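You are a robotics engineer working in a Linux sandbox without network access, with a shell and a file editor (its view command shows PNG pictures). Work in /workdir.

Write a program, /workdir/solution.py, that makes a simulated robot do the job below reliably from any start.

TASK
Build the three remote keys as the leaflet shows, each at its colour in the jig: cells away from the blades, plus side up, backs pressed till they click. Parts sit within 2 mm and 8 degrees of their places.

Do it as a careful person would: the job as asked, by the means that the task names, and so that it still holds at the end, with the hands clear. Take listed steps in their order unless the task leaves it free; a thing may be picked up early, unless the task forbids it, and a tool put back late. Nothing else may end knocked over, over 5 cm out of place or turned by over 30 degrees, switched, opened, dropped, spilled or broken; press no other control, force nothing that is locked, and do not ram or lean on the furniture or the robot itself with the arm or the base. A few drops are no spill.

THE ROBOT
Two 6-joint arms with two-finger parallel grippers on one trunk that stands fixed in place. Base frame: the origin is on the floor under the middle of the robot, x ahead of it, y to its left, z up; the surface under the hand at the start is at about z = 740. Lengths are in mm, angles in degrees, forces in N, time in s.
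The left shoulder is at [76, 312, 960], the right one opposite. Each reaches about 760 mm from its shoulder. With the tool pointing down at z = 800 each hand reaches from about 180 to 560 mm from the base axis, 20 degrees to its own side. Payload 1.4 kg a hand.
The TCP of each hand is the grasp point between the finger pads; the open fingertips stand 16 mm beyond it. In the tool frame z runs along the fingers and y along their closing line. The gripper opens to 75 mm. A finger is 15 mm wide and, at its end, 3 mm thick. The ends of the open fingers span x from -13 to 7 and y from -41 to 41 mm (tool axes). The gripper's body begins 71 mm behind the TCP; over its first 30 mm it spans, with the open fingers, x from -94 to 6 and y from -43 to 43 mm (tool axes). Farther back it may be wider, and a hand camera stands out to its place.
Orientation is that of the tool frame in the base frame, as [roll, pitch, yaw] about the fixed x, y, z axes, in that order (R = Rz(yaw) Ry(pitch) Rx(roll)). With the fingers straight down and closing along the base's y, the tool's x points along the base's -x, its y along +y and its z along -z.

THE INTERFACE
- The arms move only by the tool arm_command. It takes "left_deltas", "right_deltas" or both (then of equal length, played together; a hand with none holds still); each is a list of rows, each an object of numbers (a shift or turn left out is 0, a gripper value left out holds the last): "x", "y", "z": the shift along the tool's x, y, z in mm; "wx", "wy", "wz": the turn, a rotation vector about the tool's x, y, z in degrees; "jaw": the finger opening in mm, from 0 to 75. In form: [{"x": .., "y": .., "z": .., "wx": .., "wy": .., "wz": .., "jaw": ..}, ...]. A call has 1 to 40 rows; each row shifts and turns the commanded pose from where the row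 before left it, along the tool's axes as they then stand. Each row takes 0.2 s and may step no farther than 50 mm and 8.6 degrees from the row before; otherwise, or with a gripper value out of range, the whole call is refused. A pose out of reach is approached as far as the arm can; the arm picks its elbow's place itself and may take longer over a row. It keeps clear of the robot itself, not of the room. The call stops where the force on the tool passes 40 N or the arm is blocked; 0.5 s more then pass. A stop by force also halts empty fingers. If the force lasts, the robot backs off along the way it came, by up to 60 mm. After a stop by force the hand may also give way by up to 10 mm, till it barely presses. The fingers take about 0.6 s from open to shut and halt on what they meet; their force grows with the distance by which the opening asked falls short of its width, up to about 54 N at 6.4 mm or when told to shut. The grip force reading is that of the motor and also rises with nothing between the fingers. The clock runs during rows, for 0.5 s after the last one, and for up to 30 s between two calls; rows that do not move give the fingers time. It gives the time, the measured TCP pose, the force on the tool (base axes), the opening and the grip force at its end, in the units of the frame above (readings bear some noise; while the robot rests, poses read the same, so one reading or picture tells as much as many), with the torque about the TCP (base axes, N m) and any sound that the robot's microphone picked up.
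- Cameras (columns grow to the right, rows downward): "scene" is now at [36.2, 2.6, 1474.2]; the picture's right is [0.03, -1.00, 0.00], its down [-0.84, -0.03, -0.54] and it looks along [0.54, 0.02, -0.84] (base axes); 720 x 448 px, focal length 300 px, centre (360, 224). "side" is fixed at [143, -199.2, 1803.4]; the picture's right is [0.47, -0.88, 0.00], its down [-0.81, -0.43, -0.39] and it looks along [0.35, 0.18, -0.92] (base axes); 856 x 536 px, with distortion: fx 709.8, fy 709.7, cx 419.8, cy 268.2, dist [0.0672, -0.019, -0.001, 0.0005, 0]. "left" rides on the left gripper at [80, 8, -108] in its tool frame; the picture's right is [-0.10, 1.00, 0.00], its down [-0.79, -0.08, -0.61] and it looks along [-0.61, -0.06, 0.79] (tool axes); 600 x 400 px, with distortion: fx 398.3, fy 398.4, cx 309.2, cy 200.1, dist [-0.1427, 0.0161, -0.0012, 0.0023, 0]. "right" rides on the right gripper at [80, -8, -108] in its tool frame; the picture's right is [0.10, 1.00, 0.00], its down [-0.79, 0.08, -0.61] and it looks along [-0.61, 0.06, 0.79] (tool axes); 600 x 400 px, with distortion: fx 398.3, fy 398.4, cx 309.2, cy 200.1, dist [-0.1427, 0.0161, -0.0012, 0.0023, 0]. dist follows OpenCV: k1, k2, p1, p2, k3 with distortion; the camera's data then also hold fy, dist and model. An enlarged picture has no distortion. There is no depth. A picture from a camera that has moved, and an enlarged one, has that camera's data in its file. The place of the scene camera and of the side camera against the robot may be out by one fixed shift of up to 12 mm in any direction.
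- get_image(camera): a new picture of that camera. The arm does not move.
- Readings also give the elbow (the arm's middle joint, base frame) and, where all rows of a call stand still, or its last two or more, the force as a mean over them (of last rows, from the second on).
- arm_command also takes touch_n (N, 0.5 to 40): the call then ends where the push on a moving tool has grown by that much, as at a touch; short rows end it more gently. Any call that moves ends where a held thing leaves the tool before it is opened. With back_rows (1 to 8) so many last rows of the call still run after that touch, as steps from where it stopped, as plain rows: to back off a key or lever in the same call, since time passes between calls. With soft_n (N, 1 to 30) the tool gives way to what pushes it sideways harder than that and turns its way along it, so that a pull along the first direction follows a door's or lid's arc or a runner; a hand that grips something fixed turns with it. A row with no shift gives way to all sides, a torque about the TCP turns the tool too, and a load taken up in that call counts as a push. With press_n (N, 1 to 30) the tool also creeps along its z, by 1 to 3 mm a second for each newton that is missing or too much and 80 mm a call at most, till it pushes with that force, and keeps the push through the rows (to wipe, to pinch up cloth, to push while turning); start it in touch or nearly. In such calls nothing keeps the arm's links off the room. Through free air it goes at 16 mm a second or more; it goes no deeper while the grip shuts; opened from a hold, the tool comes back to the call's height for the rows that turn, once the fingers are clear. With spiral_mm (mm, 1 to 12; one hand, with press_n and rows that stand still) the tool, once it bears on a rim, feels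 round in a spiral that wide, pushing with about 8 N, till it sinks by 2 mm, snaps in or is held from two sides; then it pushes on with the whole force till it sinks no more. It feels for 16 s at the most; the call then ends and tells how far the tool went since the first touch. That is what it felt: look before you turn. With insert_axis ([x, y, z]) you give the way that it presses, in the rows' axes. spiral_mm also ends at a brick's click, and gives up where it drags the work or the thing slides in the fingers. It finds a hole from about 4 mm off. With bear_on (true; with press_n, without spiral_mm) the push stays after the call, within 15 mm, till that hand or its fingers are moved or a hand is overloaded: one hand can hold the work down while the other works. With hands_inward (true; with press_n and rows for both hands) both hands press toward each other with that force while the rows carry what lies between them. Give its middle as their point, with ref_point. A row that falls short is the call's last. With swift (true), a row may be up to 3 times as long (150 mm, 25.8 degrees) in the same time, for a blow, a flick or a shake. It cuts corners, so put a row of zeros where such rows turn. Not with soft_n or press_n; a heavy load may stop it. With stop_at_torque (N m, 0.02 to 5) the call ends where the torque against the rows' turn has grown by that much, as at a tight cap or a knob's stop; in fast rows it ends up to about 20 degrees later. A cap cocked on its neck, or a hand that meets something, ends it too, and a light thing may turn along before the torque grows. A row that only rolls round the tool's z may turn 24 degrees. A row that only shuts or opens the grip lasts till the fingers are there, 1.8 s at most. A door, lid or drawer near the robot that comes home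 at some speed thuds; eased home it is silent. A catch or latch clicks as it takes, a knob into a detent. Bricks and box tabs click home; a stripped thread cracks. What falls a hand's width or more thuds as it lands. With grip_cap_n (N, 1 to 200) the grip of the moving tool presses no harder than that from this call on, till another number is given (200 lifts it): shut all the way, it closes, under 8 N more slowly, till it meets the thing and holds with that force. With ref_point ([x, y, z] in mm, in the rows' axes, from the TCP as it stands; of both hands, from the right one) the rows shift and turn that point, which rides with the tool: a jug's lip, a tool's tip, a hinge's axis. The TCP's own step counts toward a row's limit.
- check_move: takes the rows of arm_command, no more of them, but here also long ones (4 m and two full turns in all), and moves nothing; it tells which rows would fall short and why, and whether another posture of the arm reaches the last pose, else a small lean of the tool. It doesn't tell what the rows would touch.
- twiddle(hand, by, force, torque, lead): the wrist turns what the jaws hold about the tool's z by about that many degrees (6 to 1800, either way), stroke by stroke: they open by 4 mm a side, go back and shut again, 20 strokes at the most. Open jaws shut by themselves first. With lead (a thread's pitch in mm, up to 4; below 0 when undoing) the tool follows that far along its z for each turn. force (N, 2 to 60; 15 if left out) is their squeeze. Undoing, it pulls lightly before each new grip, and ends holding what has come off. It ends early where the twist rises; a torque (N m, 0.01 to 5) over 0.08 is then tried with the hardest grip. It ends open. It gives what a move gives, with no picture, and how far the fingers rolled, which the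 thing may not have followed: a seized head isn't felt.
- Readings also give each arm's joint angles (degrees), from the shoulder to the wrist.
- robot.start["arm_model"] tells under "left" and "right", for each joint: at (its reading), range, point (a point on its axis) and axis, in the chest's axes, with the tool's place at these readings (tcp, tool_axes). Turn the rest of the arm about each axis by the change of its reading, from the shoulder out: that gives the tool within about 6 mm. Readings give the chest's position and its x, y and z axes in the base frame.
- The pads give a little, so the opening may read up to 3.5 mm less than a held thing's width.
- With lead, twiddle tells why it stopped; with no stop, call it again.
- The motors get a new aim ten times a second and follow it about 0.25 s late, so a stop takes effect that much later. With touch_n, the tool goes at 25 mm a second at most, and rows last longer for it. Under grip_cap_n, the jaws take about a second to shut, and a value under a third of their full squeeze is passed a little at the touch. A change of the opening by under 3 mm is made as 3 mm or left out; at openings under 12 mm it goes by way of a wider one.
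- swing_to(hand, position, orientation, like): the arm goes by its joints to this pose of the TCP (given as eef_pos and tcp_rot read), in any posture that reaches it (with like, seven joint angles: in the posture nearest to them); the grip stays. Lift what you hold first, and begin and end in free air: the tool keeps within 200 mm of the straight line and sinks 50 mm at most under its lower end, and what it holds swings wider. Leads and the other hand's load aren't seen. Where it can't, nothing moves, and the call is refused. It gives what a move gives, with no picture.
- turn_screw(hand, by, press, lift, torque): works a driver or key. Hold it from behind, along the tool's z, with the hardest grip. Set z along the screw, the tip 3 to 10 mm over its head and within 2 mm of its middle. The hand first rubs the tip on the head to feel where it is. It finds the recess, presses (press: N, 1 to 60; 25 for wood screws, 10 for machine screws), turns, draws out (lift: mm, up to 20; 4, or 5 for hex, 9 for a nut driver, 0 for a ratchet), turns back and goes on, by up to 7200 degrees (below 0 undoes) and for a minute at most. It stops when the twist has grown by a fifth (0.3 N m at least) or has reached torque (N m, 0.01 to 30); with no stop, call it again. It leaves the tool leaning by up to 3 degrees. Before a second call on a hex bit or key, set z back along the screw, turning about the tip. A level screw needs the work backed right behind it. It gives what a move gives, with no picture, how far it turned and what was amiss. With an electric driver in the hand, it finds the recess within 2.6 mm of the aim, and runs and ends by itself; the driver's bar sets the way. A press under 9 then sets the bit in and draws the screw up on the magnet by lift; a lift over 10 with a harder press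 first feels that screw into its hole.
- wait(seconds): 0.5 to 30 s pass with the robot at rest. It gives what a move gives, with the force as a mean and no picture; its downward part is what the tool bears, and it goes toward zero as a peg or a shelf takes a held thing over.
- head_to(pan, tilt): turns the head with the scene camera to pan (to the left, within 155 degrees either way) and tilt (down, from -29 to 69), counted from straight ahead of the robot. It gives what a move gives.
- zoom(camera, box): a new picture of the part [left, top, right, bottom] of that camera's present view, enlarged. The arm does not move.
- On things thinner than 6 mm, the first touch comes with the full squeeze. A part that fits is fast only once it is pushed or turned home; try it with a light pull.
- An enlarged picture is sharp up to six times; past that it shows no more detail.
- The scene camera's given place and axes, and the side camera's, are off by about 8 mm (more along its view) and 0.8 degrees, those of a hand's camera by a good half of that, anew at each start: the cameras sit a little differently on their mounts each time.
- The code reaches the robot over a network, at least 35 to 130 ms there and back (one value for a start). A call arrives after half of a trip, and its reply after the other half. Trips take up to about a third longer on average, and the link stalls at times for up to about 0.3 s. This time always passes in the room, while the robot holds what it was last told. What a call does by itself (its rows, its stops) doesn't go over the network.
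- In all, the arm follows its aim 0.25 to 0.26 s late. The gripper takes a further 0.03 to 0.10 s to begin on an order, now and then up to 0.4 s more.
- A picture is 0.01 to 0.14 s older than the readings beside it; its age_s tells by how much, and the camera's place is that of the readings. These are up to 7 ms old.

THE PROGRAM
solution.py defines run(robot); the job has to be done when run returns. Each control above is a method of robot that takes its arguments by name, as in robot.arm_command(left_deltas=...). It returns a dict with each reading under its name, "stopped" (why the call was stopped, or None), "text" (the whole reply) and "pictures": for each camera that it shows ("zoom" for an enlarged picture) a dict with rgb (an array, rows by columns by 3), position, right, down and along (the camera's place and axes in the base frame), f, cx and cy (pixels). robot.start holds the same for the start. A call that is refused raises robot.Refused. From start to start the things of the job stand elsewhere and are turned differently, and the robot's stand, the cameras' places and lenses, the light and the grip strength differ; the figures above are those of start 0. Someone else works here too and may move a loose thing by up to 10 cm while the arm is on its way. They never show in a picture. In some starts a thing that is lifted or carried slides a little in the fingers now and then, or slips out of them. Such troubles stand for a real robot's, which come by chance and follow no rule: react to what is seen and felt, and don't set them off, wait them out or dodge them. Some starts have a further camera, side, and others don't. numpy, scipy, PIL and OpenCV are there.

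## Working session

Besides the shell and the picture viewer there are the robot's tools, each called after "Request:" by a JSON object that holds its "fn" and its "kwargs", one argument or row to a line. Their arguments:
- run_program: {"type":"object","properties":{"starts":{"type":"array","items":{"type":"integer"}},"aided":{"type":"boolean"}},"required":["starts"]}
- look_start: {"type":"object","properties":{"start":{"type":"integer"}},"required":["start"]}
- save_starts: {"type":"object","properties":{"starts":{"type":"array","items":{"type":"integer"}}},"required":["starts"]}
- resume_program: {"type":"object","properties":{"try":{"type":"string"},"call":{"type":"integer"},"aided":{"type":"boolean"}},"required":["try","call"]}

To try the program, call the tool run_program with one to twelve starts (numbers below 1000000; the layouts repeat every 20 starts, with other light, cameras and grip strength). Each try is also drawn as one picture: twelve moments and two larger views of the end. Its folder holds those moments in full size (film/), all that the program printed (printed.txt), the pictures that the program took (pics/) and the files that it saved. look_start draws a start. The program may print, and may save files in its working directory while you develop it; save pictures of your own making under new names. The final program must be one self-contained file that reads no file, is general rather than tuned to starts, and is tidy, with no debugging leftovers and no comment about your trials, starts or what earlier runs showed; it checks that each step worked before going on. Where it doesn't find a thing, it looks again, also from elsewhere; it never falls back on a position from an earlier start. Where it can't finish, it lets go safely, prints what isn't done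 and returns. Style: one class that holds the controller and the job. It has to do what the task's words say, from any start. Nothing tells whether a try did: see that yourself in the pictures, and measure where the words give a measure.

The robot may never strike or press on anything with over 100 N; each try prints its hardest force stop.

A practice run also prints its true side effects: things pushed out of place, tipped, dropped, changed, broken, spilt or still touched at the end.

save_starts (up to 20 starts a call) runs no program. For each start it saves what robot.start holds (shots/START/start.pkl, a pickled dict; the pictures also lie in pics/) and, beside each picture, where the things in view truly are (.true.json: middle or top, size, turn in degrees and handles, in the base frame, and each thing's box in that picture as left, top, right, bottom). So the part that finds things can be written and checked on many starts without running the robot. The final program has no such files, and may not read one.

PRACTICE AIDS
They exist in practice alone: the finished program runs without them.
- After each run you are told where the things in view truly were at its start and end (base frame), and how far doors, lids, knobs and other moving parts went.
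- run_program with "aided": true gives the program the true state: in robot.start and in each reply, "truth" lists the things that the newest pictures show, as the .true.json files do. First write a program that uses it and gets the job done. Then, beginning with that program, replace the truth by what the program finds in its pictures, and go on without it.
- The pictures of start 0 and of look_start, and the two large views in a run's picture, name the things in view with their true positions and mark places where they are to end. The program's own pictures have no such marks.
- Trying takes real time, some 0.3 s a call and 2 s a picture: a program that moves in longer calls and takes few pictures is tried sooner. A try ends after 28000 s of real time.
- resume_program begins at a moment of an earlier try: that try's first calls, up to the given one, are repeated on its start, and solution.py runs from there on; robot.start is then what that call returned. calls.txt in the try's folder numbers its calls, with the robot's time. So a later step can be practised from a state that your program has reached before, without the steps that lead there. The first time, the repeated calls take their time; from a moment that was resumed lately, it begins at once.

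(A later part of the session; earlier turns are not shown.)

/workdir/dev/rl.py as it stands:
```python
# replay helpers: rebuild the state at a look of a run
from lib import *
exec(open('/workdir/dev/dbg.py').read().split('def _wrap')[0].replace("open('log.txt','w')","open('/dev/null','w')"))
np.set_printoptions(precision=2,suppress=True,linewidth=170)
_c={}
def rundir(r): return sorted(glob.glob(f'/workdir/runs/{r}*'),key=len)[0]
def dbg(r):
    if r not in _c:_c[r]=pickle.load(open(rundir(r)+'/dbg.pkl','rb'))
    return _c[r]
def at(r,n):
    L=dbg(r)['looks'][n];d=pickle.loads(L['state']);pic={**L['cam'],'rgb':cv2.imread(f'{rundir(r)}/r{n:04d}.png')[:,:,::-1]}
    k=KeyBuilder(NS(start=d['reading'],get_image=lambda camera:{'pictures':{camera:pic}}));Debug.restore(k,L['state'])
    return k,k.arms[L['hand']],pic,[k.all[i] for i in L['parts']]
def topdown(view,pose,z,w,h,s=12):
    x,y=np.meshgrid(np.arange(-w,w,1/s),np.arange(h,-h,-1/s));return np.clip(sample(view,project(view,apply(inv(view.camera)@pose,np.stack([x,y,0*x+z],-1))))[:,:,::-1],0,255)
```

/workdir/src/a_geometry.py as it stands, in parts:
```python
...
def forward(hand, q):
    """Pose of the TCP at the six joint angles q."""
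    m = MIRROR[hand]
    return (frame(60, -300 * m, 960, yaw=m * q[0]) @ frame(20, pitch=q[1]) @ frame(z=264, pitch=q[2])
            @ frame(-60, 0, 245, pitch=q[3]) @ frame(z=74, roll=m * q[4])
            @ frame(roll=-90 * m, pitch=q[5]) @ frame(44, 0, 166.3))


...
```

View /workdir/view/a.png

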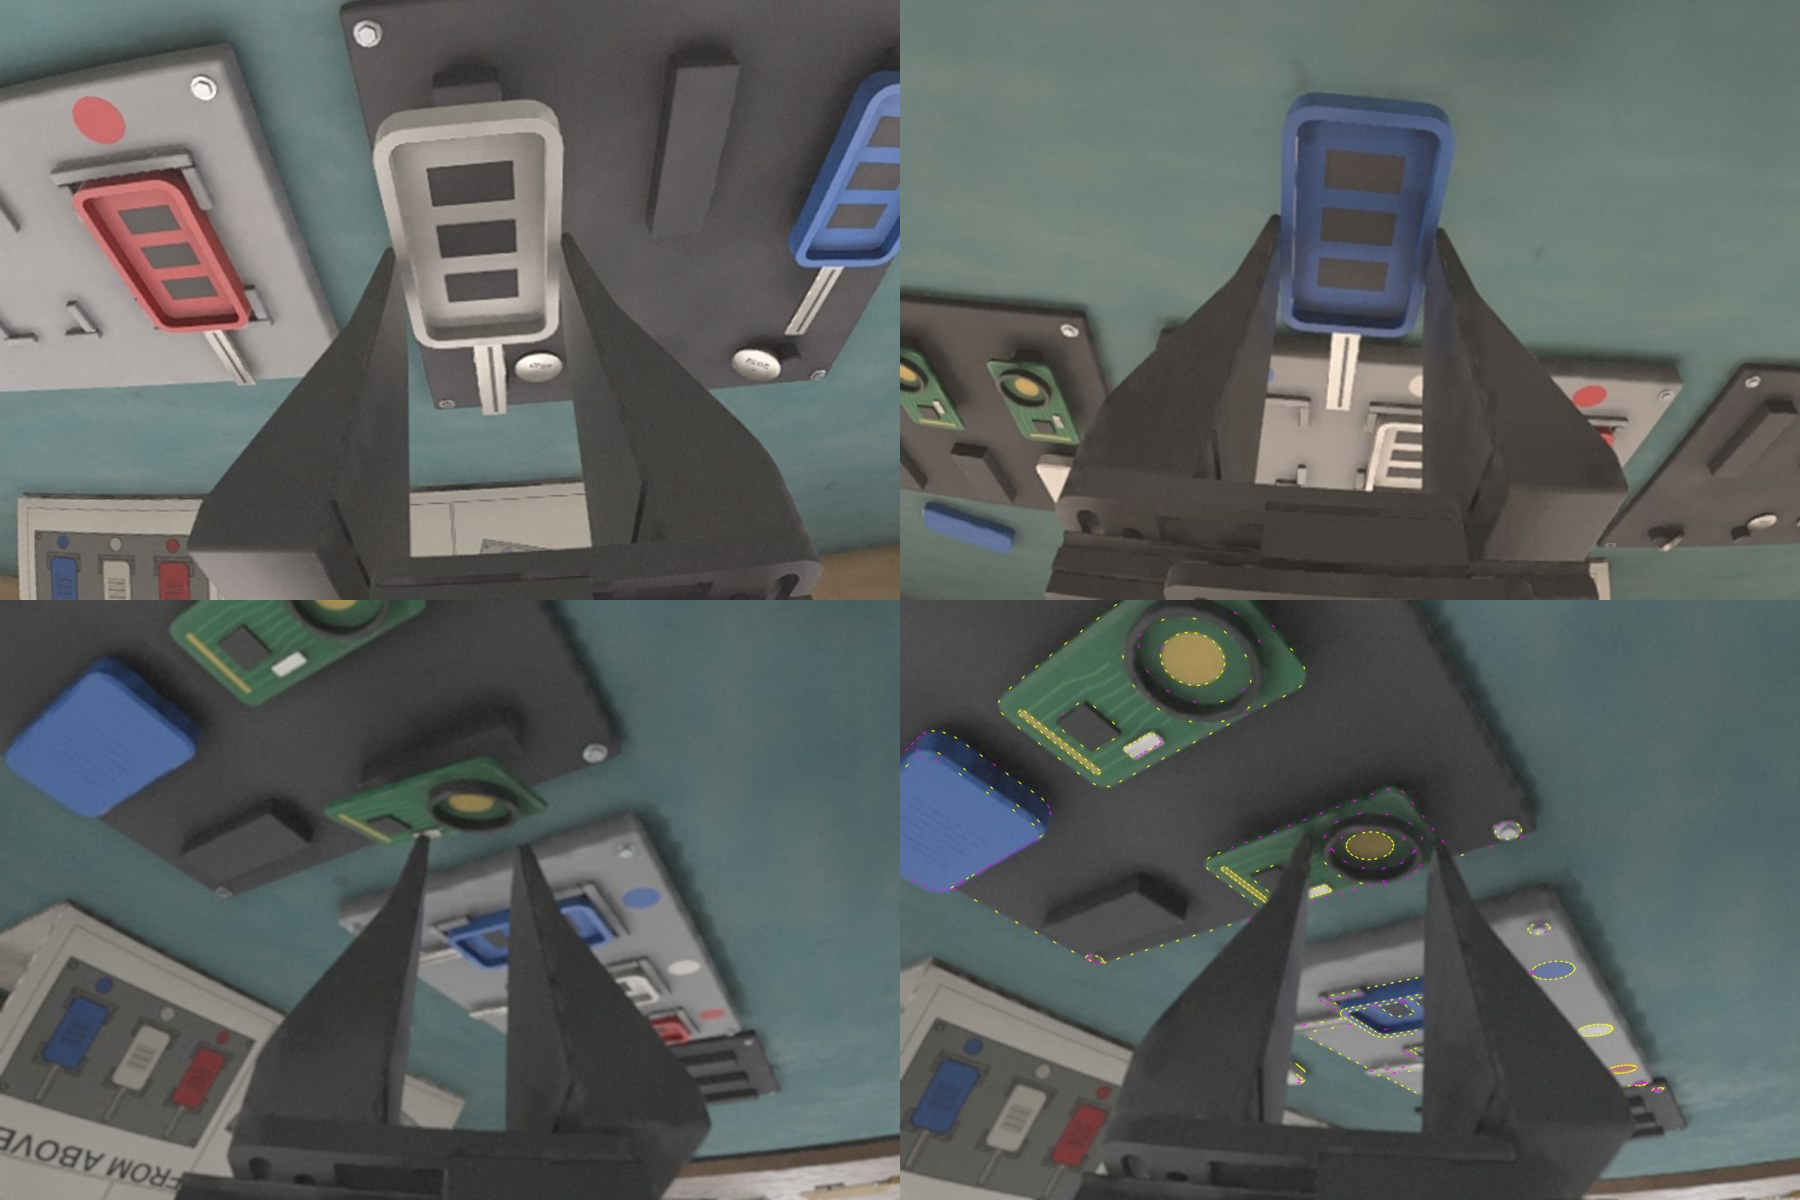

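```bash
cd /workdir && dev/lg 048_start145 558 950 | awk 'NR<=200' | cut -c1-150
```

```text
558 look r cam 0.85/521/1 jump 2.8 0.4
558 SEATED? shell [0.2 -0.1 -0.6 -0.1 0.2] flat [-0.4 -0.5 -0.1] 0.95 0.93
558 FIT_PART back white
558 plan 99 right turn 0 tool [573.1 -135.5 766.1 -5.3 -24.0 -23.9] w 38 0.1s
558 PICK back7 
558 plan 99 right turn 0 tool [573.1 -135.5 766.1 -5.3 -24.0 -23.9] w 38 0.1s
560 look r cam 0.85/112/1 jump 0.5 0.3 back 0.69 [574.3 -137.8 746.5 -0.2 7.0 -30.2]
562 look r cam 0.69/149/2 jump 1.2 0.2 back 0.57 [573.8 -137.4 746.4 0 6.9 -30.2]
566 servo 4 left [0.2 0.3 -0.2 -0.1 0.1 0.1] F [6.7 3.2 -1.3]
567 look r cam 0.65/166/2 jump 0.8 0.2 back 0.44 [573.7 -137.3 746.4 0 6.9 -30.2]
579 servo 12 left [-1.6 0.5 -1.1 0 0 0.1] F [-1.1 -0.8 -0.9]
580 look r cam 0.62/184/2 jump 0.7 0.1 back 0.41 [573.7 -137.3 746.4 0 7.0 -30.2]
580 servo 0 left [-1.4 0.6 -0.4 0 0 0.1] F [-1.1 -0.8 -0.9]
581 jaw 34.5 37.4 19.0
583 look r cam 0.80/119/1 jump 0.6 0.1 held 0.66 [-2.5 -0.5 -20.0 -1.3 38.8 -0.9] at [562.9 -133.0 790.0 -0.6 10.9 -30.5]
583 SET_DOWN right 
585 look r cam 0.62/581/2 jump 1.2 0.2 held 0.84 [-2.5 -0.5 -20.0 -1.4 38.8 -1.2] at [328.0 -39.4 790.8 0.2 0.3 -4.3]
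591 servo 6 left [5.1 4.1 2.0 0.3 0 -0.3] F [2.3 2.6 -1.8]
592 look r cam 0.51/696/2 jump 1.3 0.3 held 0.75 [-2.5 -0.5 -20.0 -1.2 38.8 -1.0] at [345.4 -37.8 753.5 0.3 -0.2 -3.4]
598 servo 6 left [3.3 1.6 1.7 0.1 0 -1.0] F [0.7 0.2 0.0]
598 LET_GO right 8
599 jaw 46.0 46.5 0.0
602 look r cam 0.84/380/1 jump 1.2 0.4 back 0.78 [344.9 -38.5 740.0 0 0 -0.7]F
602 PICK back7 
602 plan 37 right turn 0 tool [343.8 -38.5 760.2 0 -10.0 -0.7] w 38 0.1s
604 look r cam 0.80/571/1 jump 1.3 0.3 back 0.93 [344.9 -38.2 740.0 0 0 -1.0]F
606 look r cam 0.81/321/1 jump 0.7 0.2 back 0.91 [344.8 -38.2 740.0 0 0 -1.1]F
626 servo 20 left [6.8 5.4 2.8 0.5 -0.8 0.2] F [2.7 1.2 -0.1]
627 look r cam 0.77/395/1 jump 1.5 0.4 back 0.92 [344.7 -38.0 740.0 0 0 -1.1]F
639 servo 12 left [6.5 3.0 2.5 0.6 -0.7 -0.4] F [1.9 2.8 -1.4]
640 look r cam 0.76/276/1 jump 1.1 0.5 back 0.68 [344.7 -37.5 740.0 0 0 -1.1]F
652 servo 12 left [7.8 5.7 3.1 0.6 -0.8 -0.1] F [1.8 1.1 -1.1]
653 look r cam 0.80/283/1 jump 0.9 0 back 0.51 [344.7 -37.1 740.0 0 0 -1.3]F
665 servo 12 left [7.1 5.1 3.5 0.5 -0.6 -0.1] F [0.5 0.1 -0.2]
666 look r cam 0.77/283/1 jump 0.2 0 back 0.54 [344.8 -36.8 740.0 0 0 -1.4]F
667 jaw 34.5 37.1 19.1
669 look r cam 0.74/575/1 jump 0.9 0.2 held 0.82 [-8.6 0.1 -21.8 0 10.3 -1.5] at [353.3 -23.0 786.3 1.6 -0.9 -3.4]
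670 INSERT right white 0
671 look r cam 0.82/515/1 jump 0.6 0.3 held 0.70 [-8.6 0.1 -21.8 0 10.3 -1.5] at [482.6 -36.7 788.9 0.5 -0.7 -3.7]
673 look r cam 0.82/480/1 jump 0.4 0.2 held 0.86 [-8.6 0.2 -21.8 -0.1 10.3 -1.4] at [488.3 -33.6 783.0 1.2 -1.7 -3.5]
673 SNAP_ON right white 0
673 TUCK_IN right white 0
685 servo 12 left [8.6 4.8 -0.7 0.5 -0.7 -0.2] F [4.3 2.7 0.3]
686 look r cam 0.80/544/1 jump 0.8 0.2 held 0.88 [-8.6 0.1 -21.8 -0.1 11.6 -1.3] at [485.8 -36.2 763.7 2.1 -0.5 -3.0]
698 servo 12 left [7.5 4.4 -2.3 0.4 -0.5 -0.1] F [3.2 1.1 -0.5]
699 look r cam 0.80/543/1 jump 0.3 0.1 held 0.88 [-8.7 0.1 -21.9 -0.2 12.2 -1.3] at [483.4 -36.9 762.3 2.2 -0.8 -3.1]
711 servo 12 left [6.3 3.5 -2.4 0.3 -0.3 -0.1] F [0.5 -0.1 -1.3]
712 look r cam 0.79/554/1 jump 0.6 0.1 held 0.90 [-8.7 0.1 -21.9 -0.4 12.5 -1.2] at [482.3 -37.6 762.8 2.0 -1.0 -3.1]
724 servo 12 left [7.6 4.8 -2.1 0.4 -0.7 -0.2] F [-1.0 -0.9 -1.8]
725 look r cam 0.80/559/1 jump 0.5 0.1 held 0.87 [-8.7 0.1 -21.9 -0.4 13.1 -1.2] at [482.8 -36.8 762.3 2.2 -0.8 -3.3]
728 servo 3 left [11.1 6.4 1.5 0.7 -1.1 -0.1] F [8.3 5.7 -1.4]
729 look r cam 0.78/548/1 jump 0.5 0.2 held 0.77 [-8.7 0 -22.0 -0.5 14.2 -1.1] at [486.1 -34.9 762.2 2.4 -0.9 -3.1]
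734 tucked 2.1 [-0.2 -1.7 0.4]
736 jaw 30.0 36.8 49.9
740 SOUND heard: snap ['stopped', 'text', 'time', 'chest position', 'chest axes', 'head pan, tilt', 'heard', 'truth', 'pictures']
740 pressed 17 [-0.9 -0.8 14.3]
742 look r cam 0.78/546/1 jump 1.6 0.1 held 0.84 [-8.1 0.3 -22.7 1.5 7.4 -0.4] at [475.7 -41.1 759.4 -2.3 0.9 -2.5]
742 LET_GO right 12
743 jaw 50.0 49.7 0.0
746 look r cam 0.84/509/1 jump 2.0 0.2
746 SEATED? shell [1.8 0.6 -1.2 1.0 4.5] flat [0.2 -0.2 -0.2] 0.76 0.75
746 FIT_PART back blue
746 plan 21 right turn 0 tool [531.3 -290.3 768.9 0 -5.0 -3.1] w 38 0.1s
746 PICK back8 
746 plan 21 right turn 0 tool [531.3 -290.3 768.9 0 -5.0 -3.1] w 38 0.1s
748 look r cam 0.92/131/1 jump 1.1 0.3 back 0.92 [532.1 -290.2 749.0 0 0 -2.9]F
750 look r cam 0.88/119/1 jump 0.9 0.2 back 0.83 [532.2 -290.1 749.0 0 0 -2.9]F
770 servo 20 left [6.1 0.5 2.0 0 -0.5 -0.2] F [-2.6 0.8 -0.7]
771 look r cam 0.91/119/1 jump 0.8 0.1 back 0.90 [532.2 -290.1 749.0 0 0 -3.0]F
783 servo 12 left [7.0 0.6 2.8 0.1 -0.8 -0.1] F [0.6 0 -0.7]
784 look r cam 0.85/118/1 jump 0.4 0.1 back 0.81 [532.3 -290.1 749.0 0 0 -3.0]F
796 servo 12 left [3.1 0 4.5 0.1 0.2 -0.1] F [-8.3 -0.2 1.7]
797 look r cam 0.86/118/1 jump 0.6 0.1 back 0.83 [532.3 -290.3 749.0 0 0 -3.0]F
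800 servo 3 left [1.4 0.2 -0.4 -0.1 0.5 -0.1] F [0.3 -0.1 -0.9]
801 look r cam 0.82/117/1 jump 0.4 0.1 back 0.76 [532.3 -290.2 749.0 0 0 -3.0]F
802 jaw 34.5 37.4 21.1
804 look r cam 0.97/49/1 jump 0.6 0.1 held 0.88 [-2.4 0 -19.2 0 4.3 0.0] at [543.1 -289.3 787.0 0 -1.4 -3.4]
805 INSERT right blue 0
806 look r cam 0.76/329/1 jump 1.1 0.5 held 0.71 [-2.4 -0.1 -19.2 0.2 4.4 0.2] at [477.5 -113.2 792.1 0.3 -0.8 -3.1]
808 look r cam 0.81/251/1 jump 0.7 0.1 held 0.83 [-2.5 0 -19.2 0.1 4.5 -0.0] at [476.6 -114.1 761.3 -0.2 0.3 -3.3]
808 SNAP_ON right blue 0
808 TUCK_IN right blue 0
820 servo 12 left [8.3 3.9 1.6 0.6 -1.0 -0.4] F [6.7 2.9 -1.4]
821 look r cam 0.76/286/1 jump 0.9 0.1 held 0.82 [-2.5 0 -19.2 0 4.5 0.0] at [480.8 -112.8 766.0 2.4 -1.9 -3.4]
833 servo 12 left [7.9 3.4 2.1 0.5 -1.0 -0.1] F [-2.8 -2.0 1.2]
834 look r cam 0.77/283/1 jump 0.6 0.1 held 0.89 [-2.4 0 -19.2 0 4.5 -0.0] at [480.4 -111.8 767.1 2.3 -1.9 -3.2]
846 servo 12 left [8.8 3.4 3.5 0.5 -1.1 -0.1] F [4.6 2.1 -0.6]
847 look r cam 0.78/303/1 jump 0.5 0 held 0.87 [-2.5 0 -19.2 -0.1 4.5 -0.1] at [480.9 -111.9 768.2 2.3 -2.1 -3.2]
859 servo 12 left [7.8 3.2 3.7 0.4 -1.0 -0.0] F [3.5 1.8 -0.6]
860 look r cam 0.76/301/1 jump 0.2 0 held 0.81 [-2.4 0 -19.2 -0.1 4.5 -0.0] at [480.1 -112.6 768.3 2.2 -1.9 -3.0]
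863 servo 3 left [11.8 4.6 3.0 0.6 -1.6 -0.0] F [4.0 1.3 0.1]
864 look r cam 0.73/303/1 jump 0.4 0.1 held 0.84 [-2.4 0 -19.2 -0.1 4.5 0.0] at [484.0 -111.1 763.8 2.4 -2.4 -3.1]
871 tucked 2.9 [-6.4 -5.6 1.8]
873 jaw 30.0 37.1 49.5
879 pressed 23 [-6.8 -2.3 21.8]
881 look r cam 0.78/207/1 jump 1.8 0.4 held 0.66 [-1.9 0.1 -19.3 2.2 0 -0.6] at [468.6 -120.4 761.3 -1.6 6.4 -3.6]
883 look r cam 0.65/354/2 jump 10.0 0.9 held 0.67 [-1.9 0.1 -19.3 2.0 -0.1 -0.4] at [486.0 -110.3 796.3 -0.1 2.4 -2.9]
883 TUCK_IN right blue 0
895 servo 12 left [10.0 9.0 24.5 -1.9 4.2 0.4] F [-0.3 0 -1.5]
896 look r cam 0.75/330/2 jump 6.1 1.6 held 0.71 [-1.9 0.1 -19.3 1.9 -0.1 -0.3] at [487.7 -110.0 791.3 -0.1 1.8 -3.2]
908 servo 12 left [15.7 4.6 35.8 -1.6 2.4 -0.1] F [-0.4 -0.8 -2.1]
909 look r cam 0.81/321/1 jump 0.9 0.2 held 0.77 [-1.9 0.1 -19.3 1.8 -0.2 -0.2] at [488.9 -111.3 800.4 0 1.3 -3.4]
921 servo 12 left [30.8 6.7 54.3 -0.3 -1.6 -0.7] F [-0.9 0.8 -1.9]
922 look r cam 0.80/292/1 jump 2.2 0.3 held 0.81 [-1.9 0.2 -19.3 1.7 -0.2 -0.3] at [502.1 -106.9 818.1 1.6 -2.5 -3.7]
934 servo 12 left [37.8 9.9 81.4 0.5 -5.1 -0.6] F [0.7 -0.5 -2.2]
935 look r cam 0.88/306/1 jump 0.9 0.2 held 0.80 [-1.8 0.2 -19.3 1.6 -0.3 -0.3] at [510.3 -105.5 845.2 2.6 -5.8 -3.8]
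938 servo 3 left [43.2 9.8 96.7 1.1 -6.8 -0.7] F [-0.6 -0.1 -1.5]
939 look r cam 0.88/276/1 jump 2.0 0.6 held 0.81 [-1.8 0.1 -19.3 1.5 -0.1 -0.4] at [514.0 -105.3 856.4 3.3 -6.9 -3.9]
946 tucked 2.9 [-1.2 -16.7 97.2]
948 jaw 30.0 37.1 49.7
```

```bash
cd /workdir && cat dev/sw.py; python3 - <<'E'
import cv2,numpy as np,glob
f=sorted(glob.glob('runs/048_start136/h*.png'));print(f)
im=cv2.imread(f[2]);print(im.shape)
cv2.imwrite('view/a.png',im[:,1440:])
E
```

```text
# sw.py RUN:i,j ... : whole-table head surveys
from sv import *
tiles=[]
for a in sys.argv[1:]:
    a,_,w=a.partition(':');r=glob.glob(f'/workdir/runs/{a}*')[0];S=surveys(r);print(a,[n for n,_ in S])
    for i in (map(int,w.split(',')) if w else range(len(S))):
        c=cv2.resize(mosaic(S[i][1])[100:896,500:2600],None,fx=.43,fy=.43,interpolation=cv2.INTER_AREA)
        cv2.putText(c,f'{r[-8:]} #{S[i][0]}',(3,14),0,0.5,(0,255,255),1);tiles.append(c)
while len(tiles)%2: tiles.append(0*tiles[0])
cv2.imwrite('/workdir/view/a.png',np.vstack([np.hstack(tiles[i:i+2]) for i in range(0,len(tiles),2)]))
['runs/048_start136/h0012.png', 'runs/048_start136/h0157.png', 'runs/048_start136/h0185.png', 'runs/048_start136/h0307.png', 'runs/048_start136/h0346.png', 'runs/048_start136/h0385.png', 'runs/048_start136/h0424.png', 'runs/048_start136/h0463.png', 'runs/048_start136/h0502.png', 'runs/048_start136/h0541.png', 'runs/048_start136/h0580.png']
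(896, 2880, 3)
```

View /workdir/view/a.png

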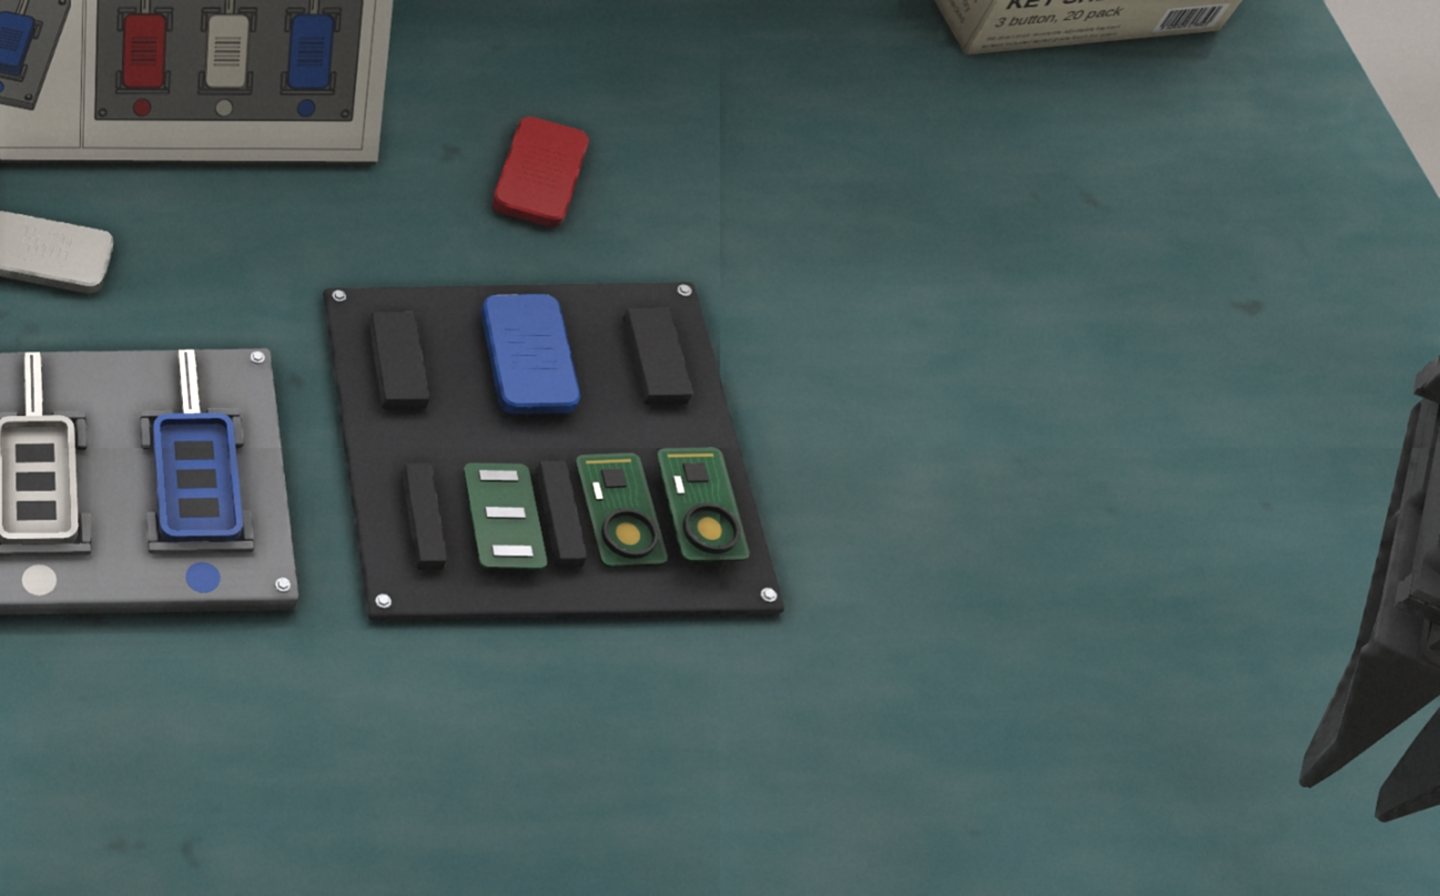

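```bash
cd /workdir/dev && cat > q1.py <<'E'
from rl import *
import sys
for r,a,b,h in (('048_start145',555,612,'right'),('048_start145',862,898,'right')):
    print(r)
    for n,c,aim in dbg(r)['calls']:
        if a<=n<=b:
            q=np.delete(c[h+'_joint angles'],2)
            print(n,c['time'],q,aim[h]-q,c[h+'_joint angles'][2],forward(h,aim[h])[:3,3]-c[h+'_eef_pos'],c[h+'_ft_force'])
E
python3 q1.py; cat ../src/a_geometry.py
```

```text
048_start145
555 559.7 [ 41.1  61.9  55.7  44.4 106.   44.3] [-0.02  0.54 -0.1   0.88 -0.16 -0.06] 0.0 [-3.64 -2.67 -4.73] [0.5, -0.3, 0.4]
556 561.7 [ 41.7  58.3  55.5  48.5 106.1  44.4] [ 0.2  -1.47 -0.39  1.1   0.07  0.53] 0.0 [-0.98  2.33 13.96] [3.3, 2.1, -0.5]
557 564.1 [39.9 56.8 56.3 56.  93.2  3.5] [-0.52 -0.95 -1.19  1.56 -0.52 -0.51] 0.0 [ 3.03 -1.56 12.84] [3.4, 3.5, -2.3]
559 567.1 [ 23.   61.9  48.9  52.9 114.3  47.7] [-0.3   1.48 -1.63  0.67  0.28  0.47] 0.0 [ 2.08 -3.12 -6.12] [-6.0, -2.7, 0.6]
561 568.6 [ 22.1  59.6  59.8  39.4 115.   50.9] [-0.39 -1.46  0.82 -0.52  0.51  0.42] 0.0 [ 3.4  -4.05  9.99] [-0.4, -0.4, -0.4]
563 570.0 [ 22.5  60.4  60.6  38.5 115.   51.3] [ 0.15  0.94  0.42 -0.43  0.24  0.35] 0.0 [ -3.21  -0.42 -10.34] [-0.5, 0.0, 2.8]
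564 570.8 [ 22.1  60.6  60.6  38.  115.   51.3] [-0.32  0.36  0.62 -0.19  0.24  0.13] 0.0 [-2.13 -5.31 -6.04] [-3.3, -1.9, 0.3]
565 571.5 [ 22.5  60.5  61.   37.5 115.   51.3] [ 0.14 -1.75  0.45  0.09  0.24  0.13] 0.0 [ 2.07  1.99 13.67] [1.5, -0.6, -1.1]
566 572.3 [ 22.4  60.2  61.2  37.9 115.   51.3] [ 0.13 -1.6   0.49  0.69  0.24  0.13] 0.0 [-0.67  0.21 11.55] [6.7, 3.2, -1.3]
568 573.8 [ 22.4  61.3  61.3  36.7 115.   51.3] [0.13 0.79 0.43 0.04 0.24 0.13] 0.0 [-5.03 -1.23 -9.15] [-9.3, -4.6, 2.1]
569 574.6 [ 22.4  61.3  59.9  37.9 115.1  51.3] [0.13 0.56 0.43 0.22 0.14 0.13] 0.0 [-4.41 -1.4  -7.02] [-6.4, -2.9, 0.8]
570 575.4 [ 22.5  61.4  59.9  37.8 115.1  51.3] [ 0.21  0.46  1.38 -0.6   0.14  0.13] 0.0 [ -6.45  -0.79 -10.34] [-3.6, -1.2, 2.1]
571 576.1 [ 22.5  61.5  60.5  37.5 115.   51.3] [ 0.36  0.36  0.93 -0.45  0.24  0.13] 0.0 [-5.01  0.48 -7.77] [1.6, 0.7, 1.3]
572 576.9 [ 22.5  61.   62.6  36.1 115.1  51.4] [ 0.13 -1.41 -0.8   0.62  0.14  0.03] 0.0 [ 5.3   2.96 16.46] [1.4, -0.5, -2.3]
573 577.6 [ 22.5  60.8  62.6  36.  115.1  51.4] [ 0.13 -0.84 -1.79  1.68  0.14  0.03] 0.0 [ 5.48  2.98 16.12] [1.4, 0.6, -1.9]
574 578.4 [ 22.5  60.9  62.6  36.  115.1  51.4] [ 0.13 -0.94 -1.94  1.83  0.14  0.03] 0.0 [ 5.66  3.05 16.95] [2.5, 1.1, -2.2]
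575 579.2 [ 22.5  60.9  62.6  36.1 115.1  51.4] [ 0.13 -0.94 -2.09  1.88  0.14  0.03] 0.0 [ 5.93  3.23 17.58] [-0.1, 0.1, -1.7]
576 580.0 [ 22.5  60.8  62.5  36.2 115.1  51.4] [ 0.13 -0.84 -2.14  1.93  0.14  0.03] 0.0 [ 5.81  3.2  17.11] [-4.4, -2.5, -0.8]
577 580.7 [ 22.5  60.6  61.3  36.5 115.1  51.3] [ 0.13 -0.64 -1.09  0.81  0.14 -0.48] 0.0 [ 4.34  1.88 11.71] [-5.1, -2.5, -0.7]
578 581.5 [ 22.7  60.7  62.3  35.7 115.2  51.3] [-0.07 -0.74  0.19  0.35  0.04 -0.63] 0.0 [ 0.13 -0.98  5.46] [5.0, 1.6, -0.2]
579 582.2 [ 22.4  60.7  62.4  36.2 115.2  51.3] [-0.49 -0.74 -0.88  0.77  0.04 -0.26] 0.0 [ 5.08 -3.49 10.31] [-1.1, -0.8, -0.9]
581 584.2 [ 22.3  60.6  62.4  36.2 115.1  51.2] [-0.39 -0.64 -0.88  0.77  0.14 -0.16] 0.0 [ 4.78 -2.59 10.21] [1.0, 1.0, -0.5]
582 586.6 [ 23.8  54.3  64.3  40.9 115.3  52.2] [ 0.03 -0.76 -1.01  1.57  0.53  0.39] 0.0 [ 0.81 -0.33 10.86] [6.4, 2.8, -1.2]
584 590.3 [ 56.1  19.8 126.8   7.3 124.9  55.4] [ 1.35 -2.65  2.31 -0.87  0.88  0.21] 0.0 [-8.13 -0.29  7.6 ] [0.8, 2.8, -1.4]
586 593.0 [ 53.   29.  126.6  -2.3 123.6  51.9] [ 0.45 -0.8   2.26 -1.37 -0.18 -0.37] 0.0 [-7.63 -4.39 -2.57] [-1.2, 0.3, 1.9]
587 593.8 [ 53.3  28.3 127.   -2.7 123.8  52. ] [ 1.05 -2.43  1.4  -0.22  0.58  0.4 ] 0.0 [-5.03  2.78  9.89] [2.0, 3.7, -2.4]
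588 594.6 [ 53.4  28.3 127.   -2.7 123.8  52. ] [ 1.02 -2.66  1.69 -0.52  0.26  0.13] 0.0 [-5.8   2.92 10.38] [1.1, 1.6, -1.4]
589 595.3 [ 53.6  28.  127.   -2.7 123.8  52.2] [ 0.98 -2.51  1.84 -0.67  0.26 -0.07] 0.0 [-6.09  1.53  9.21] [1.7, 3.7, -3.4]
590 596.1 [ 53.8  28.  127.   -2.7 123.8  52. ] [ 0.92 -2.51  1.99 -0.82  0.26 -0.37] 0.0 [-6.51  0.71  8.65] [2.7, 3.3, -2.6]
591 596.9 [ 53.9  27.6 127.1  -2.8 123.8  51.9] [ 0.92 -2.26  2.04 -0.87  0.26 -0.16] 0.0 [-6.92  0.33  6.99] [2.3, 2.6, -1.8]
593 598.9 [ 53.8  30.2 127.3  -5.1 123.8  51.7] [ 1.04  0.07  2.23 -1.15 -0.2  -0.03] 0.0 [-12.44  -4.9   -7.83] [0.1, 0.2, 4.5]
594 599.7 [ 53.6  29.7 127.3  -5.1 123.5  51.9] [ 1.26 -2.3   2.02 -0.81  0.1   0.44] 0.0 [-8.34  2.95  7.86] [2.5, 4.1, -4.0]
595 600.5 [ 53.8  29.5 127.4  -5.3 123.7  51.9] [ 1.21 -2.14  2.07 -0.76  0.54  0.49] 0.0 [-7.66  0.9   6.56] [2.5, 3.1, -2.3]
596 601.2 [ 53.9  29.5 127.4  -5.2 123.7  52. ] [ 1.26 -2.16  2.11 -0.9   0.69  0.54] 0.0 [-7.61  0.88  6.94] [1.7, 1.5, -1.5]
597 602.2 [ 53.9  29.5 127.9  -4.5 123.8  52.5] [ 1.1  -1.46  1.76  0.31  0.82  0.5 ] 0.0 [-8.99 -4.01  2.4 ] [1.6, 0.5, -3.3]
598 603.0 [ 53.9  29.5 127.9  -4.8 124.1  52.8] [ 1.25 -1.46  1.27 -0.6   0.67  0.23] 0.0 [-5.73  2.82  5.57] [0.7, 0.2, 0.0]
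599 604.4 [ 54.   29.6 127.8  -4.8 124.3  52.7] [ 1.15 -1.56  1.37 -0.6   0.47  0.33] 0.0 [-5.83  2.82  5.37] [-0.2, -0.9, -0.3]
600 606.9 [ 56.4  20.5 126.3   6.9 125.4  55.5] [ 1.37 -3.34  2.38  1.05  0.59  0.8 ] 0.0 [-12.02  -4.6    9.13] [1.5, 1.3, -2.5]
601 609.7 [42.9 34.5 98.6 44.4 93.2  3.3] [ 0.18 -1.22  1.34  0.88 -0.49 -0.55] 0.0 [-8.12 -4.59  3.15] [-2.6, -2.6, 0.5]
603 612.4 [42.3 34.1 98.6 37.1 99.5 45.4] [ 0.54 -3.51  2.78 -0.67  0.66  0.44] 0.0 [-5.47 -2.49 12.25] [-0.2, 0.6, -0.7]
605 614.0 [42.4 39.8 99.4 31.5 99.8 45.5] [ 0.57 -0.99  2.72 -0.92  0.61 -0.14] 0.0 [-9.71 -6.31 -3.42] [0.0, -0.1, 1.0]
607 614.9 [ 42.4  39.7  99.7  30.6 100.   45.4] [ 0.57 -2.91  2.49 -0.9   0.11 -0.54] 0.0 [-4.86 -0.08 10.4 ] [1.4, 1.5, -2.2]
608 615.7 [ 42.6  39.7  99.7  30.6 100.   45.4] [ 0.78 -3.06  2.73 -1.13  0.11 -0.25] 0.0 [-6.04  1.03 10.45] [2.4, 2.0, -0.8]
609 616.4 [ 42.5  39.7  99.7  30.6 100.   45.4] [ 0.66 -3.21  2.88 -1.28  0.11 -0.25] 0.0 [-5.31  0.47 11.01] [0.8, 0.7, -0.7]
610 617.2 [ 42.5  39.7  99.8  30.  100.   45.4] [ 0.66 -3.36  2.93 -0.83  0.11 -0.25] 0.0 [-7.05 -0.78 11.37] [2.9, 2.6, -2.1]
611 618.0 [ 42.4  39.6 100.   29.9  99.9  45.4] [ 0.76 -3.41  2.88 -0.26  0.21 -0.25] 0.0 [-8.61 -1.82 11.73] [2.5, 2.6, -1.0]
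612 618.7 [ 42.5  39.5 100.   30.  100.   45.2] [ 0.66 -3.46  2.6  -0.36  0.11 -0.25] 0.0 [-6.5  -0.96 13.21] [1.1, 1.8, -2.4]
048_start145
862 831.0 [23.1 54.5 68.3 47.1 93.8 28.1] [ 0.18 -1.87  3.95 -1.2  -0.08 -0.6 ] 0.0 [-11.55  -3.41  -1.41] [4.2, 1.3, 0.6]
863 832.1 [23.  54.5 68.7 47.  93.7 28.1] [ 0.31 -2.77  3.55 -0.68  0.01 -0.41] 0.0 [-9.46 -1.25  7.18] [4.0, 1.3, 0.1]
865 833.6 [22.8 54.1 70.  46.3 93.8 28. ] [-0.03 -2.05  4.64 -0.65  0.36 -0.64] 0.0 [-16.61  -8.9   -3.08] [5.1, 3.3, 4.0]
866 834.8 [22.6 53.6 71.2 46.2 93.8 28. ] [ 0.12 -1.48  3.57  0.29  0.57 -0.62] 0.0 [-16.17  -7.74  -3.12] [-1.9, 0.2, 2.9]
867 836.0 [22.9 53.7 71.3 47.6 94.  27.9] [ 0.49 -1.52  3.6  -0.24  0.6  -0.62] 0.0 [-15.46  -4.53  -2.39] [-4.6, -1.3, 1.8]
868 837.2 [22.9 53.7 71.5 47.9 94.  27.9] [ 0.34 -1.46  3.51 -0.06  0.62 -0.59] 0.0 [-15.23  -5.75  -2.25] [-1.7, -0.1, 2.1]
869 838.4 [22.8 53.8 71.5 48.5 94.1 27.9] [ 0.35 -1.49  3.64  0.08  0.73 -0.69] 0.0 [-16.53  -6.65  -2.99] [-6.4, -2.5, 1.3]
870 839.5 [22.7 53.7 71.5 48.6 94.1 27.8] [ 0.39 -1.32  3.77  0.7   0.86 -0.7 ] 0.0 [-19.58  -8.53  -3.94] [-0.4, -0.2, 1.3]
871 840.7 [22.7 53.7 71.5 48.9 94.1 27.9] [ 0.34 -1.25  3.9   1.18  1.07 -0.77] 0.0 [-22.33 -10.57  -4.67] [4.3, 3.2, 2.5]
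872 842.1 [23.1 56.9 66.  53.5 94.5 28. ] [ 0.85  0.49  4.03 -3.35  1.83  0.19] 0.0 [-10.34  -3.11 -19.74] [-8.0, -3.6, 8.7]
873 843.5 [23.1 57.1 65.7 53.8 94.6 28.1] [ 0.85  0.29  4.33 -3.65  1.73  0.09] 0.0 [-10.44  -3.11 -19.94] [-4.6, -1.9, 7.3]
874 844.6 [23.  58.7 62.7 56.4 94.5 28. ] [ 0.43  0.24  4.24 -4.96  0.71 -0.23] 0.0 [ -4.47  -0.44 -19.99] [-4.4, -1.4, 7.6]
875 845.8 [23.  60.1 60.2 58.5 94.5 28. ] [ 0.45  1.35  4.14 -5.41  1.02 -0.23] 0.0 [ -5.14  -1.89 -28.38] [-2.8, -2.5, 11.1]
876 846.9 [23.  61.9 57.1 61.1 94.5 28. ] [ 0.46  1.83  5.14 -6.98  1.27 -0.19] 0.0 [ -5.67  -2.38 -37.03] [-7.5, -3.1, 14.8]
877 848.1 [23.  63.9 53.4 64.  94.5 27.9] [ 0.47  2.48  6.07 -8.56  1.53 -0.03] 0.0 [ -5.62  -3.16 -46.47] [-3.4, -0.3, 16.7]
878 849.3 [23.  66.5 48.8 67.6 94.5 27.9] [  0.47   2.78   7.34 -10.73   1.78  -0.05] 0.0 [ -4.54  -3.45 -55.68] [-7.0, -2.5, 18.3]
879 850.6 [23.1 69.1 44.4 70.8 94.5 28. ] [  0.38   3.65   7.39 -12.16   2.03  -0.04] 0.0 [ -1.32  -3.64 -63.93] [-6.8, -2.3, 21.8]
880 852.2 [22.8 71.8 38.1 75.1 94.2 27.7] [ 0.62 -2.82  6.55 -5.53  0.46 -0.02] 0.0 [-0.8   3.68 -5.8 ] [-11.2, -5.3, 2.6]
882 854.0 [22.3 75.9 19.9 84.3 94.3 27.5] [ 0.81 -6.99 13.64 -4.64 -0.   -0.16] 0.0 [-17.44  -0.32   2.74] [-5.3, -2.7, 0.4]
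884 855.5 [22.3 76.6 17.5 84.2 94.3 27.6] [ -0.02 -18.11  40.66 -26.72  -0.68  -0.29] 0.0 [-16.15  -5.02 -23.17] [-2.8, -0.9, 0.2]
885 856.3 [22.4 76.6 17.4 84.2 94.3 27.6] [ -0.12 -18.11  40.76 -26.72  -0.7   -0.34] 0.0 [-16.28  -5.69 -23.87] [-1.5, -0.3, 1.3]
886 857.1 [22.4 76.6 17.3 84.2 94.3 27.6] [ -0.12 -18.11  40.86 -26.72  -0.7   -0.35] 0.0 [-16.58  -5.7  -24.27] [-1.0, -0.3, 0.7]
887 857.8 [22.4 76.6 17.3 84.2 94.3 27.6] [ -0.12 -18.11  40.86 -26.72  -0.7   -0.35] 0.0 [-16.58  -5.7  -24.27] [-2.0, -0.6, 0.4]
888 858.6 [22.4 76.8 16.5 84.3 94.3 27.6] [ -0.12 -18.31  41.66 -26.82  -0.7   -0.35] 0.0 [-18.48  -7.1  -26.37] [-1.4, -0.5, 0.3]
889 859.4 [22.4 76.8 16.5 84.3 94.3 27.6] [ -0.12 -18.31  41.66 -26.82  -0.7   -0.35] 0.0 [-18.38  -7.1  -26.17] [-1.0, -0.5, 0.2]
890 860.1 [22.7 76.9 16.1 84.5 94.2 27.7] [ -0.42 -18.41  42.06 -27.02  -0.6   -0.45] 0.0 [-17.48  -9.5  -26.17] [-2.6, -0.8, 1.1]
891 860.9 [22.8 76.9 16.  84.5 94.2 27.8] [ -0.52 -18.41  42.16 -27.02  -0.6   -0.68] 0.0 [-17.49 -10.1  -26.47] [-1.9, -0.6, -0.2]
892 861.7 [23.  77.1 15.7 84.6 94.1 27.8] [ -0.72 -18.61  42.46 -27.12  -0.5   -0.81] 0.0 [-17.2  -12.8  -26.67] [-1.4, -0.1, 0.9]
893 862.5 [22.9 78.1 13.7 85.7 94.1 27.8] [ -0.62 -19.61  44.46 -28.22  -0.41  -0.83] 0.0 [-16.8  -12.26 -25.98] [-0.4, 1.1, -0.9]
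894 863.2 [22.9 79.3 12.6 86.9 94.1 27.8] [ -0.62 -20.81  45.56 -29.42  -0.4   -0.83] 0.0 [-12.69 -10.49 -20.88] [-0.7, 0.5, 0.1]
895 864.0 [22.9 79.8 13.2 87.4 94.1 27.8] [ -0.62 -21.31  44.96 -29.92  -0.4   -0.83] 0.0 [ -7.98  -8.29 -15.08] [-0.3, 0.0, -1.5]
897 865.5 [22.9 79.8 13.2 87.4 94.1 27.8] [ -0.08 -20.14  43.47 -28.21  -0.82  -0.65] 0.0 [-12.86  -4.07 -17.87] [0.8, 0.9, -2.1]
898 866.3 [22.9 80.1 13.1 87.7 94.1 27.8] [ -0.08 -20.44  43.57 -28.51  -0.82  -0.65] 0.0 [-11.16  -3.17 -15.77] [-0.1, 0.5, -2.2]
"""Builds three remote keys in their jig: shells, boards, cells, then backs pressed till they click.

Everything is located by fitting edge models of the parts to the pictures. The head camera gives the
layout; the hand cameras give the exact places, the hold on a part, and the error of the arm's own
readings. Units are mm, degrees and N; poses are 4x4 matrices.
"""
from itertools import chain, product
from types import SimpleNamespace

import cv2
import numpy as np
from numpy.linalg import inv, norm
from scipy.spatial import ConvexHull
from scipy.spatial.transform import Rotation

# ---------------------------------------------------------------- poses and the arm

MIRROR = {"right": 1, "left": -1}
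JOINT_RANGE = np.array([[-148, 173], [-88, 118], [2, 175], [-88, 88], [2, 178], [-118, 118]])


def frame(x=0.0, y=0.0, z=0.0, roll=0.0, pitch=0.0, yaw=0.0):
    angles = np.radians([roll, pitch, yaw])
    (cr, cp, cy), (sr, sp, sy) = np.cos(angles), np.sin(angles)
    return np.array([[cy * cp, cy * sp * sr - sy * cr, cy * sp * cr + sy * sr, x],
                     [sy * cp, sy * sp * sr + cy * cr, sy * sp * cr - cy * sr, y],
                     [-sp, cp * sr, cp * cr, z],
                     [0, 0, 0, 1]])


def twist(vector):
    """Pose (or poses) from a shift and a rotation vector."""
    vector = np.asarray(vector, float)
    pose = np.tile(np.eye(4), vector.shape[:-1] + (1, 1))
    pose[..., :3, :3] = Rotation.from_rotvec(vector[..., 3:], degrees=True).as_matrix()
    pose[..., :3, 3] = vector[..., :3]
    return pose


def offset(a, b):
    """Shift and rotation vector that lead from pose a to pose b, in the axes of a."""
    step = inv(a) @ b
    return np.r_[step[:3, 3], Rotation.from_matrix(step[:3, :3]).as_rotvec(degrees=True)]


def apply(pose, points):
    return points @ np.swapaxes(pose[..., :3, :3], -1, -2) + pose[..., None, :3, 3]


def heading(pose):
    return np.degrees(np.arctan2(pose[1, 0] - pose[0, 1], pose[0, 0] + pose[1, 1]))


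def slope(pose):
    return np.degrees(np.arccos(np.clip(pose[2, 2], -1, 1)))


def forward(hand, q):
    """Pose of the TCP at the six joint angles q."""
    m = MIRROR[hand]
    return (frame(60, -300 * m, 960, yaw=m * q[0]) @ frame(20, pitch=q[1]) @ frame(z=264, pitch=q[2])
            @ frame(-60, 0, 245, pitch=q[3]) @ frame(z=74, roll=m * q[4])
            @ frame(roll=-90 * m, pitch=q[5]) @ frame(44, 0, 166.3))


def inverse(hand, pose):
    """Joint angles for a pose of the TCP, or None where it is out of reach."""
    m = MIRROR[hand]
    wrist = (pose @ [-44, 0, -166.3, 1])[:3] - [60, -300 * m, 960]
    swing = np.degrees(np.arctan2(wrist[1], wrist[0]))
    local = frame(yaw=-swing) @ pose
    pitch = np.degrees(np.arctan2(local[0, 2], local[2, 2])) % 360
    side = np.degrees(np.arccos(np.clip(m * local[1, 2], -1, 1)))
    rest = frame(roll=m * side, pitch=pitch).T @ local @ frame(roll=90 * m)
    out = norm(wrist[:2]) - 20 - 74 * np.sin(np.radians(pitch))
    up = wrist[2] - 74 * np.cos(np.radians(pitch))
    upper, lower = 264, np.hypot(60, 245)
    cosine = (out ** 2 + up ** 2 - upper ** 2 - lower ** 2) / (2 * upper * lower)
    if abs(cosine) > 0.997:
        return None
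    bend = np.arccos(cosine)
    shoulder = np.degrees(np.arctan2(out, up) - np.arctan2(lower * np.sin(bend), upper + lower * cosine))
    elbow = np.degrees(bend + np.arctan2(60, 245))
    q = np.array([m * swing, shoulder, elbow, pitch - shoulder - elbow, side,
                  np.degrees(np.arctan2(rest[0, 2], rest[0, 0]))])
    return q if np.all((q > JOINT_RANGE[:, 0] + 2) & (q < JOINT_RANGE[:, 1] - 2)) else None


def jacobian(hand, q):
    """Shift and turn of the tool, in its own axes, for one degree of each joint."""
    pose = forward(hand, q)
    return np.array([offset(pose, forward(hand, q + 0.01 * e)) / 0.01 for e in np.eye(6)]).T


def bearing(hand, place):
    return np.degrees(np.arctan2(place[1] + 300 * MIRROR[hand], place[0] - 60))


def pointing_down(x, y, z, yaw=0.0, tilt=0.0):
    """A tool pose; with a tilt the fingers lean forward, about their closing line."""
    return frame(x, y, z, pitch=180 - tilt, yaw=yaw)
```

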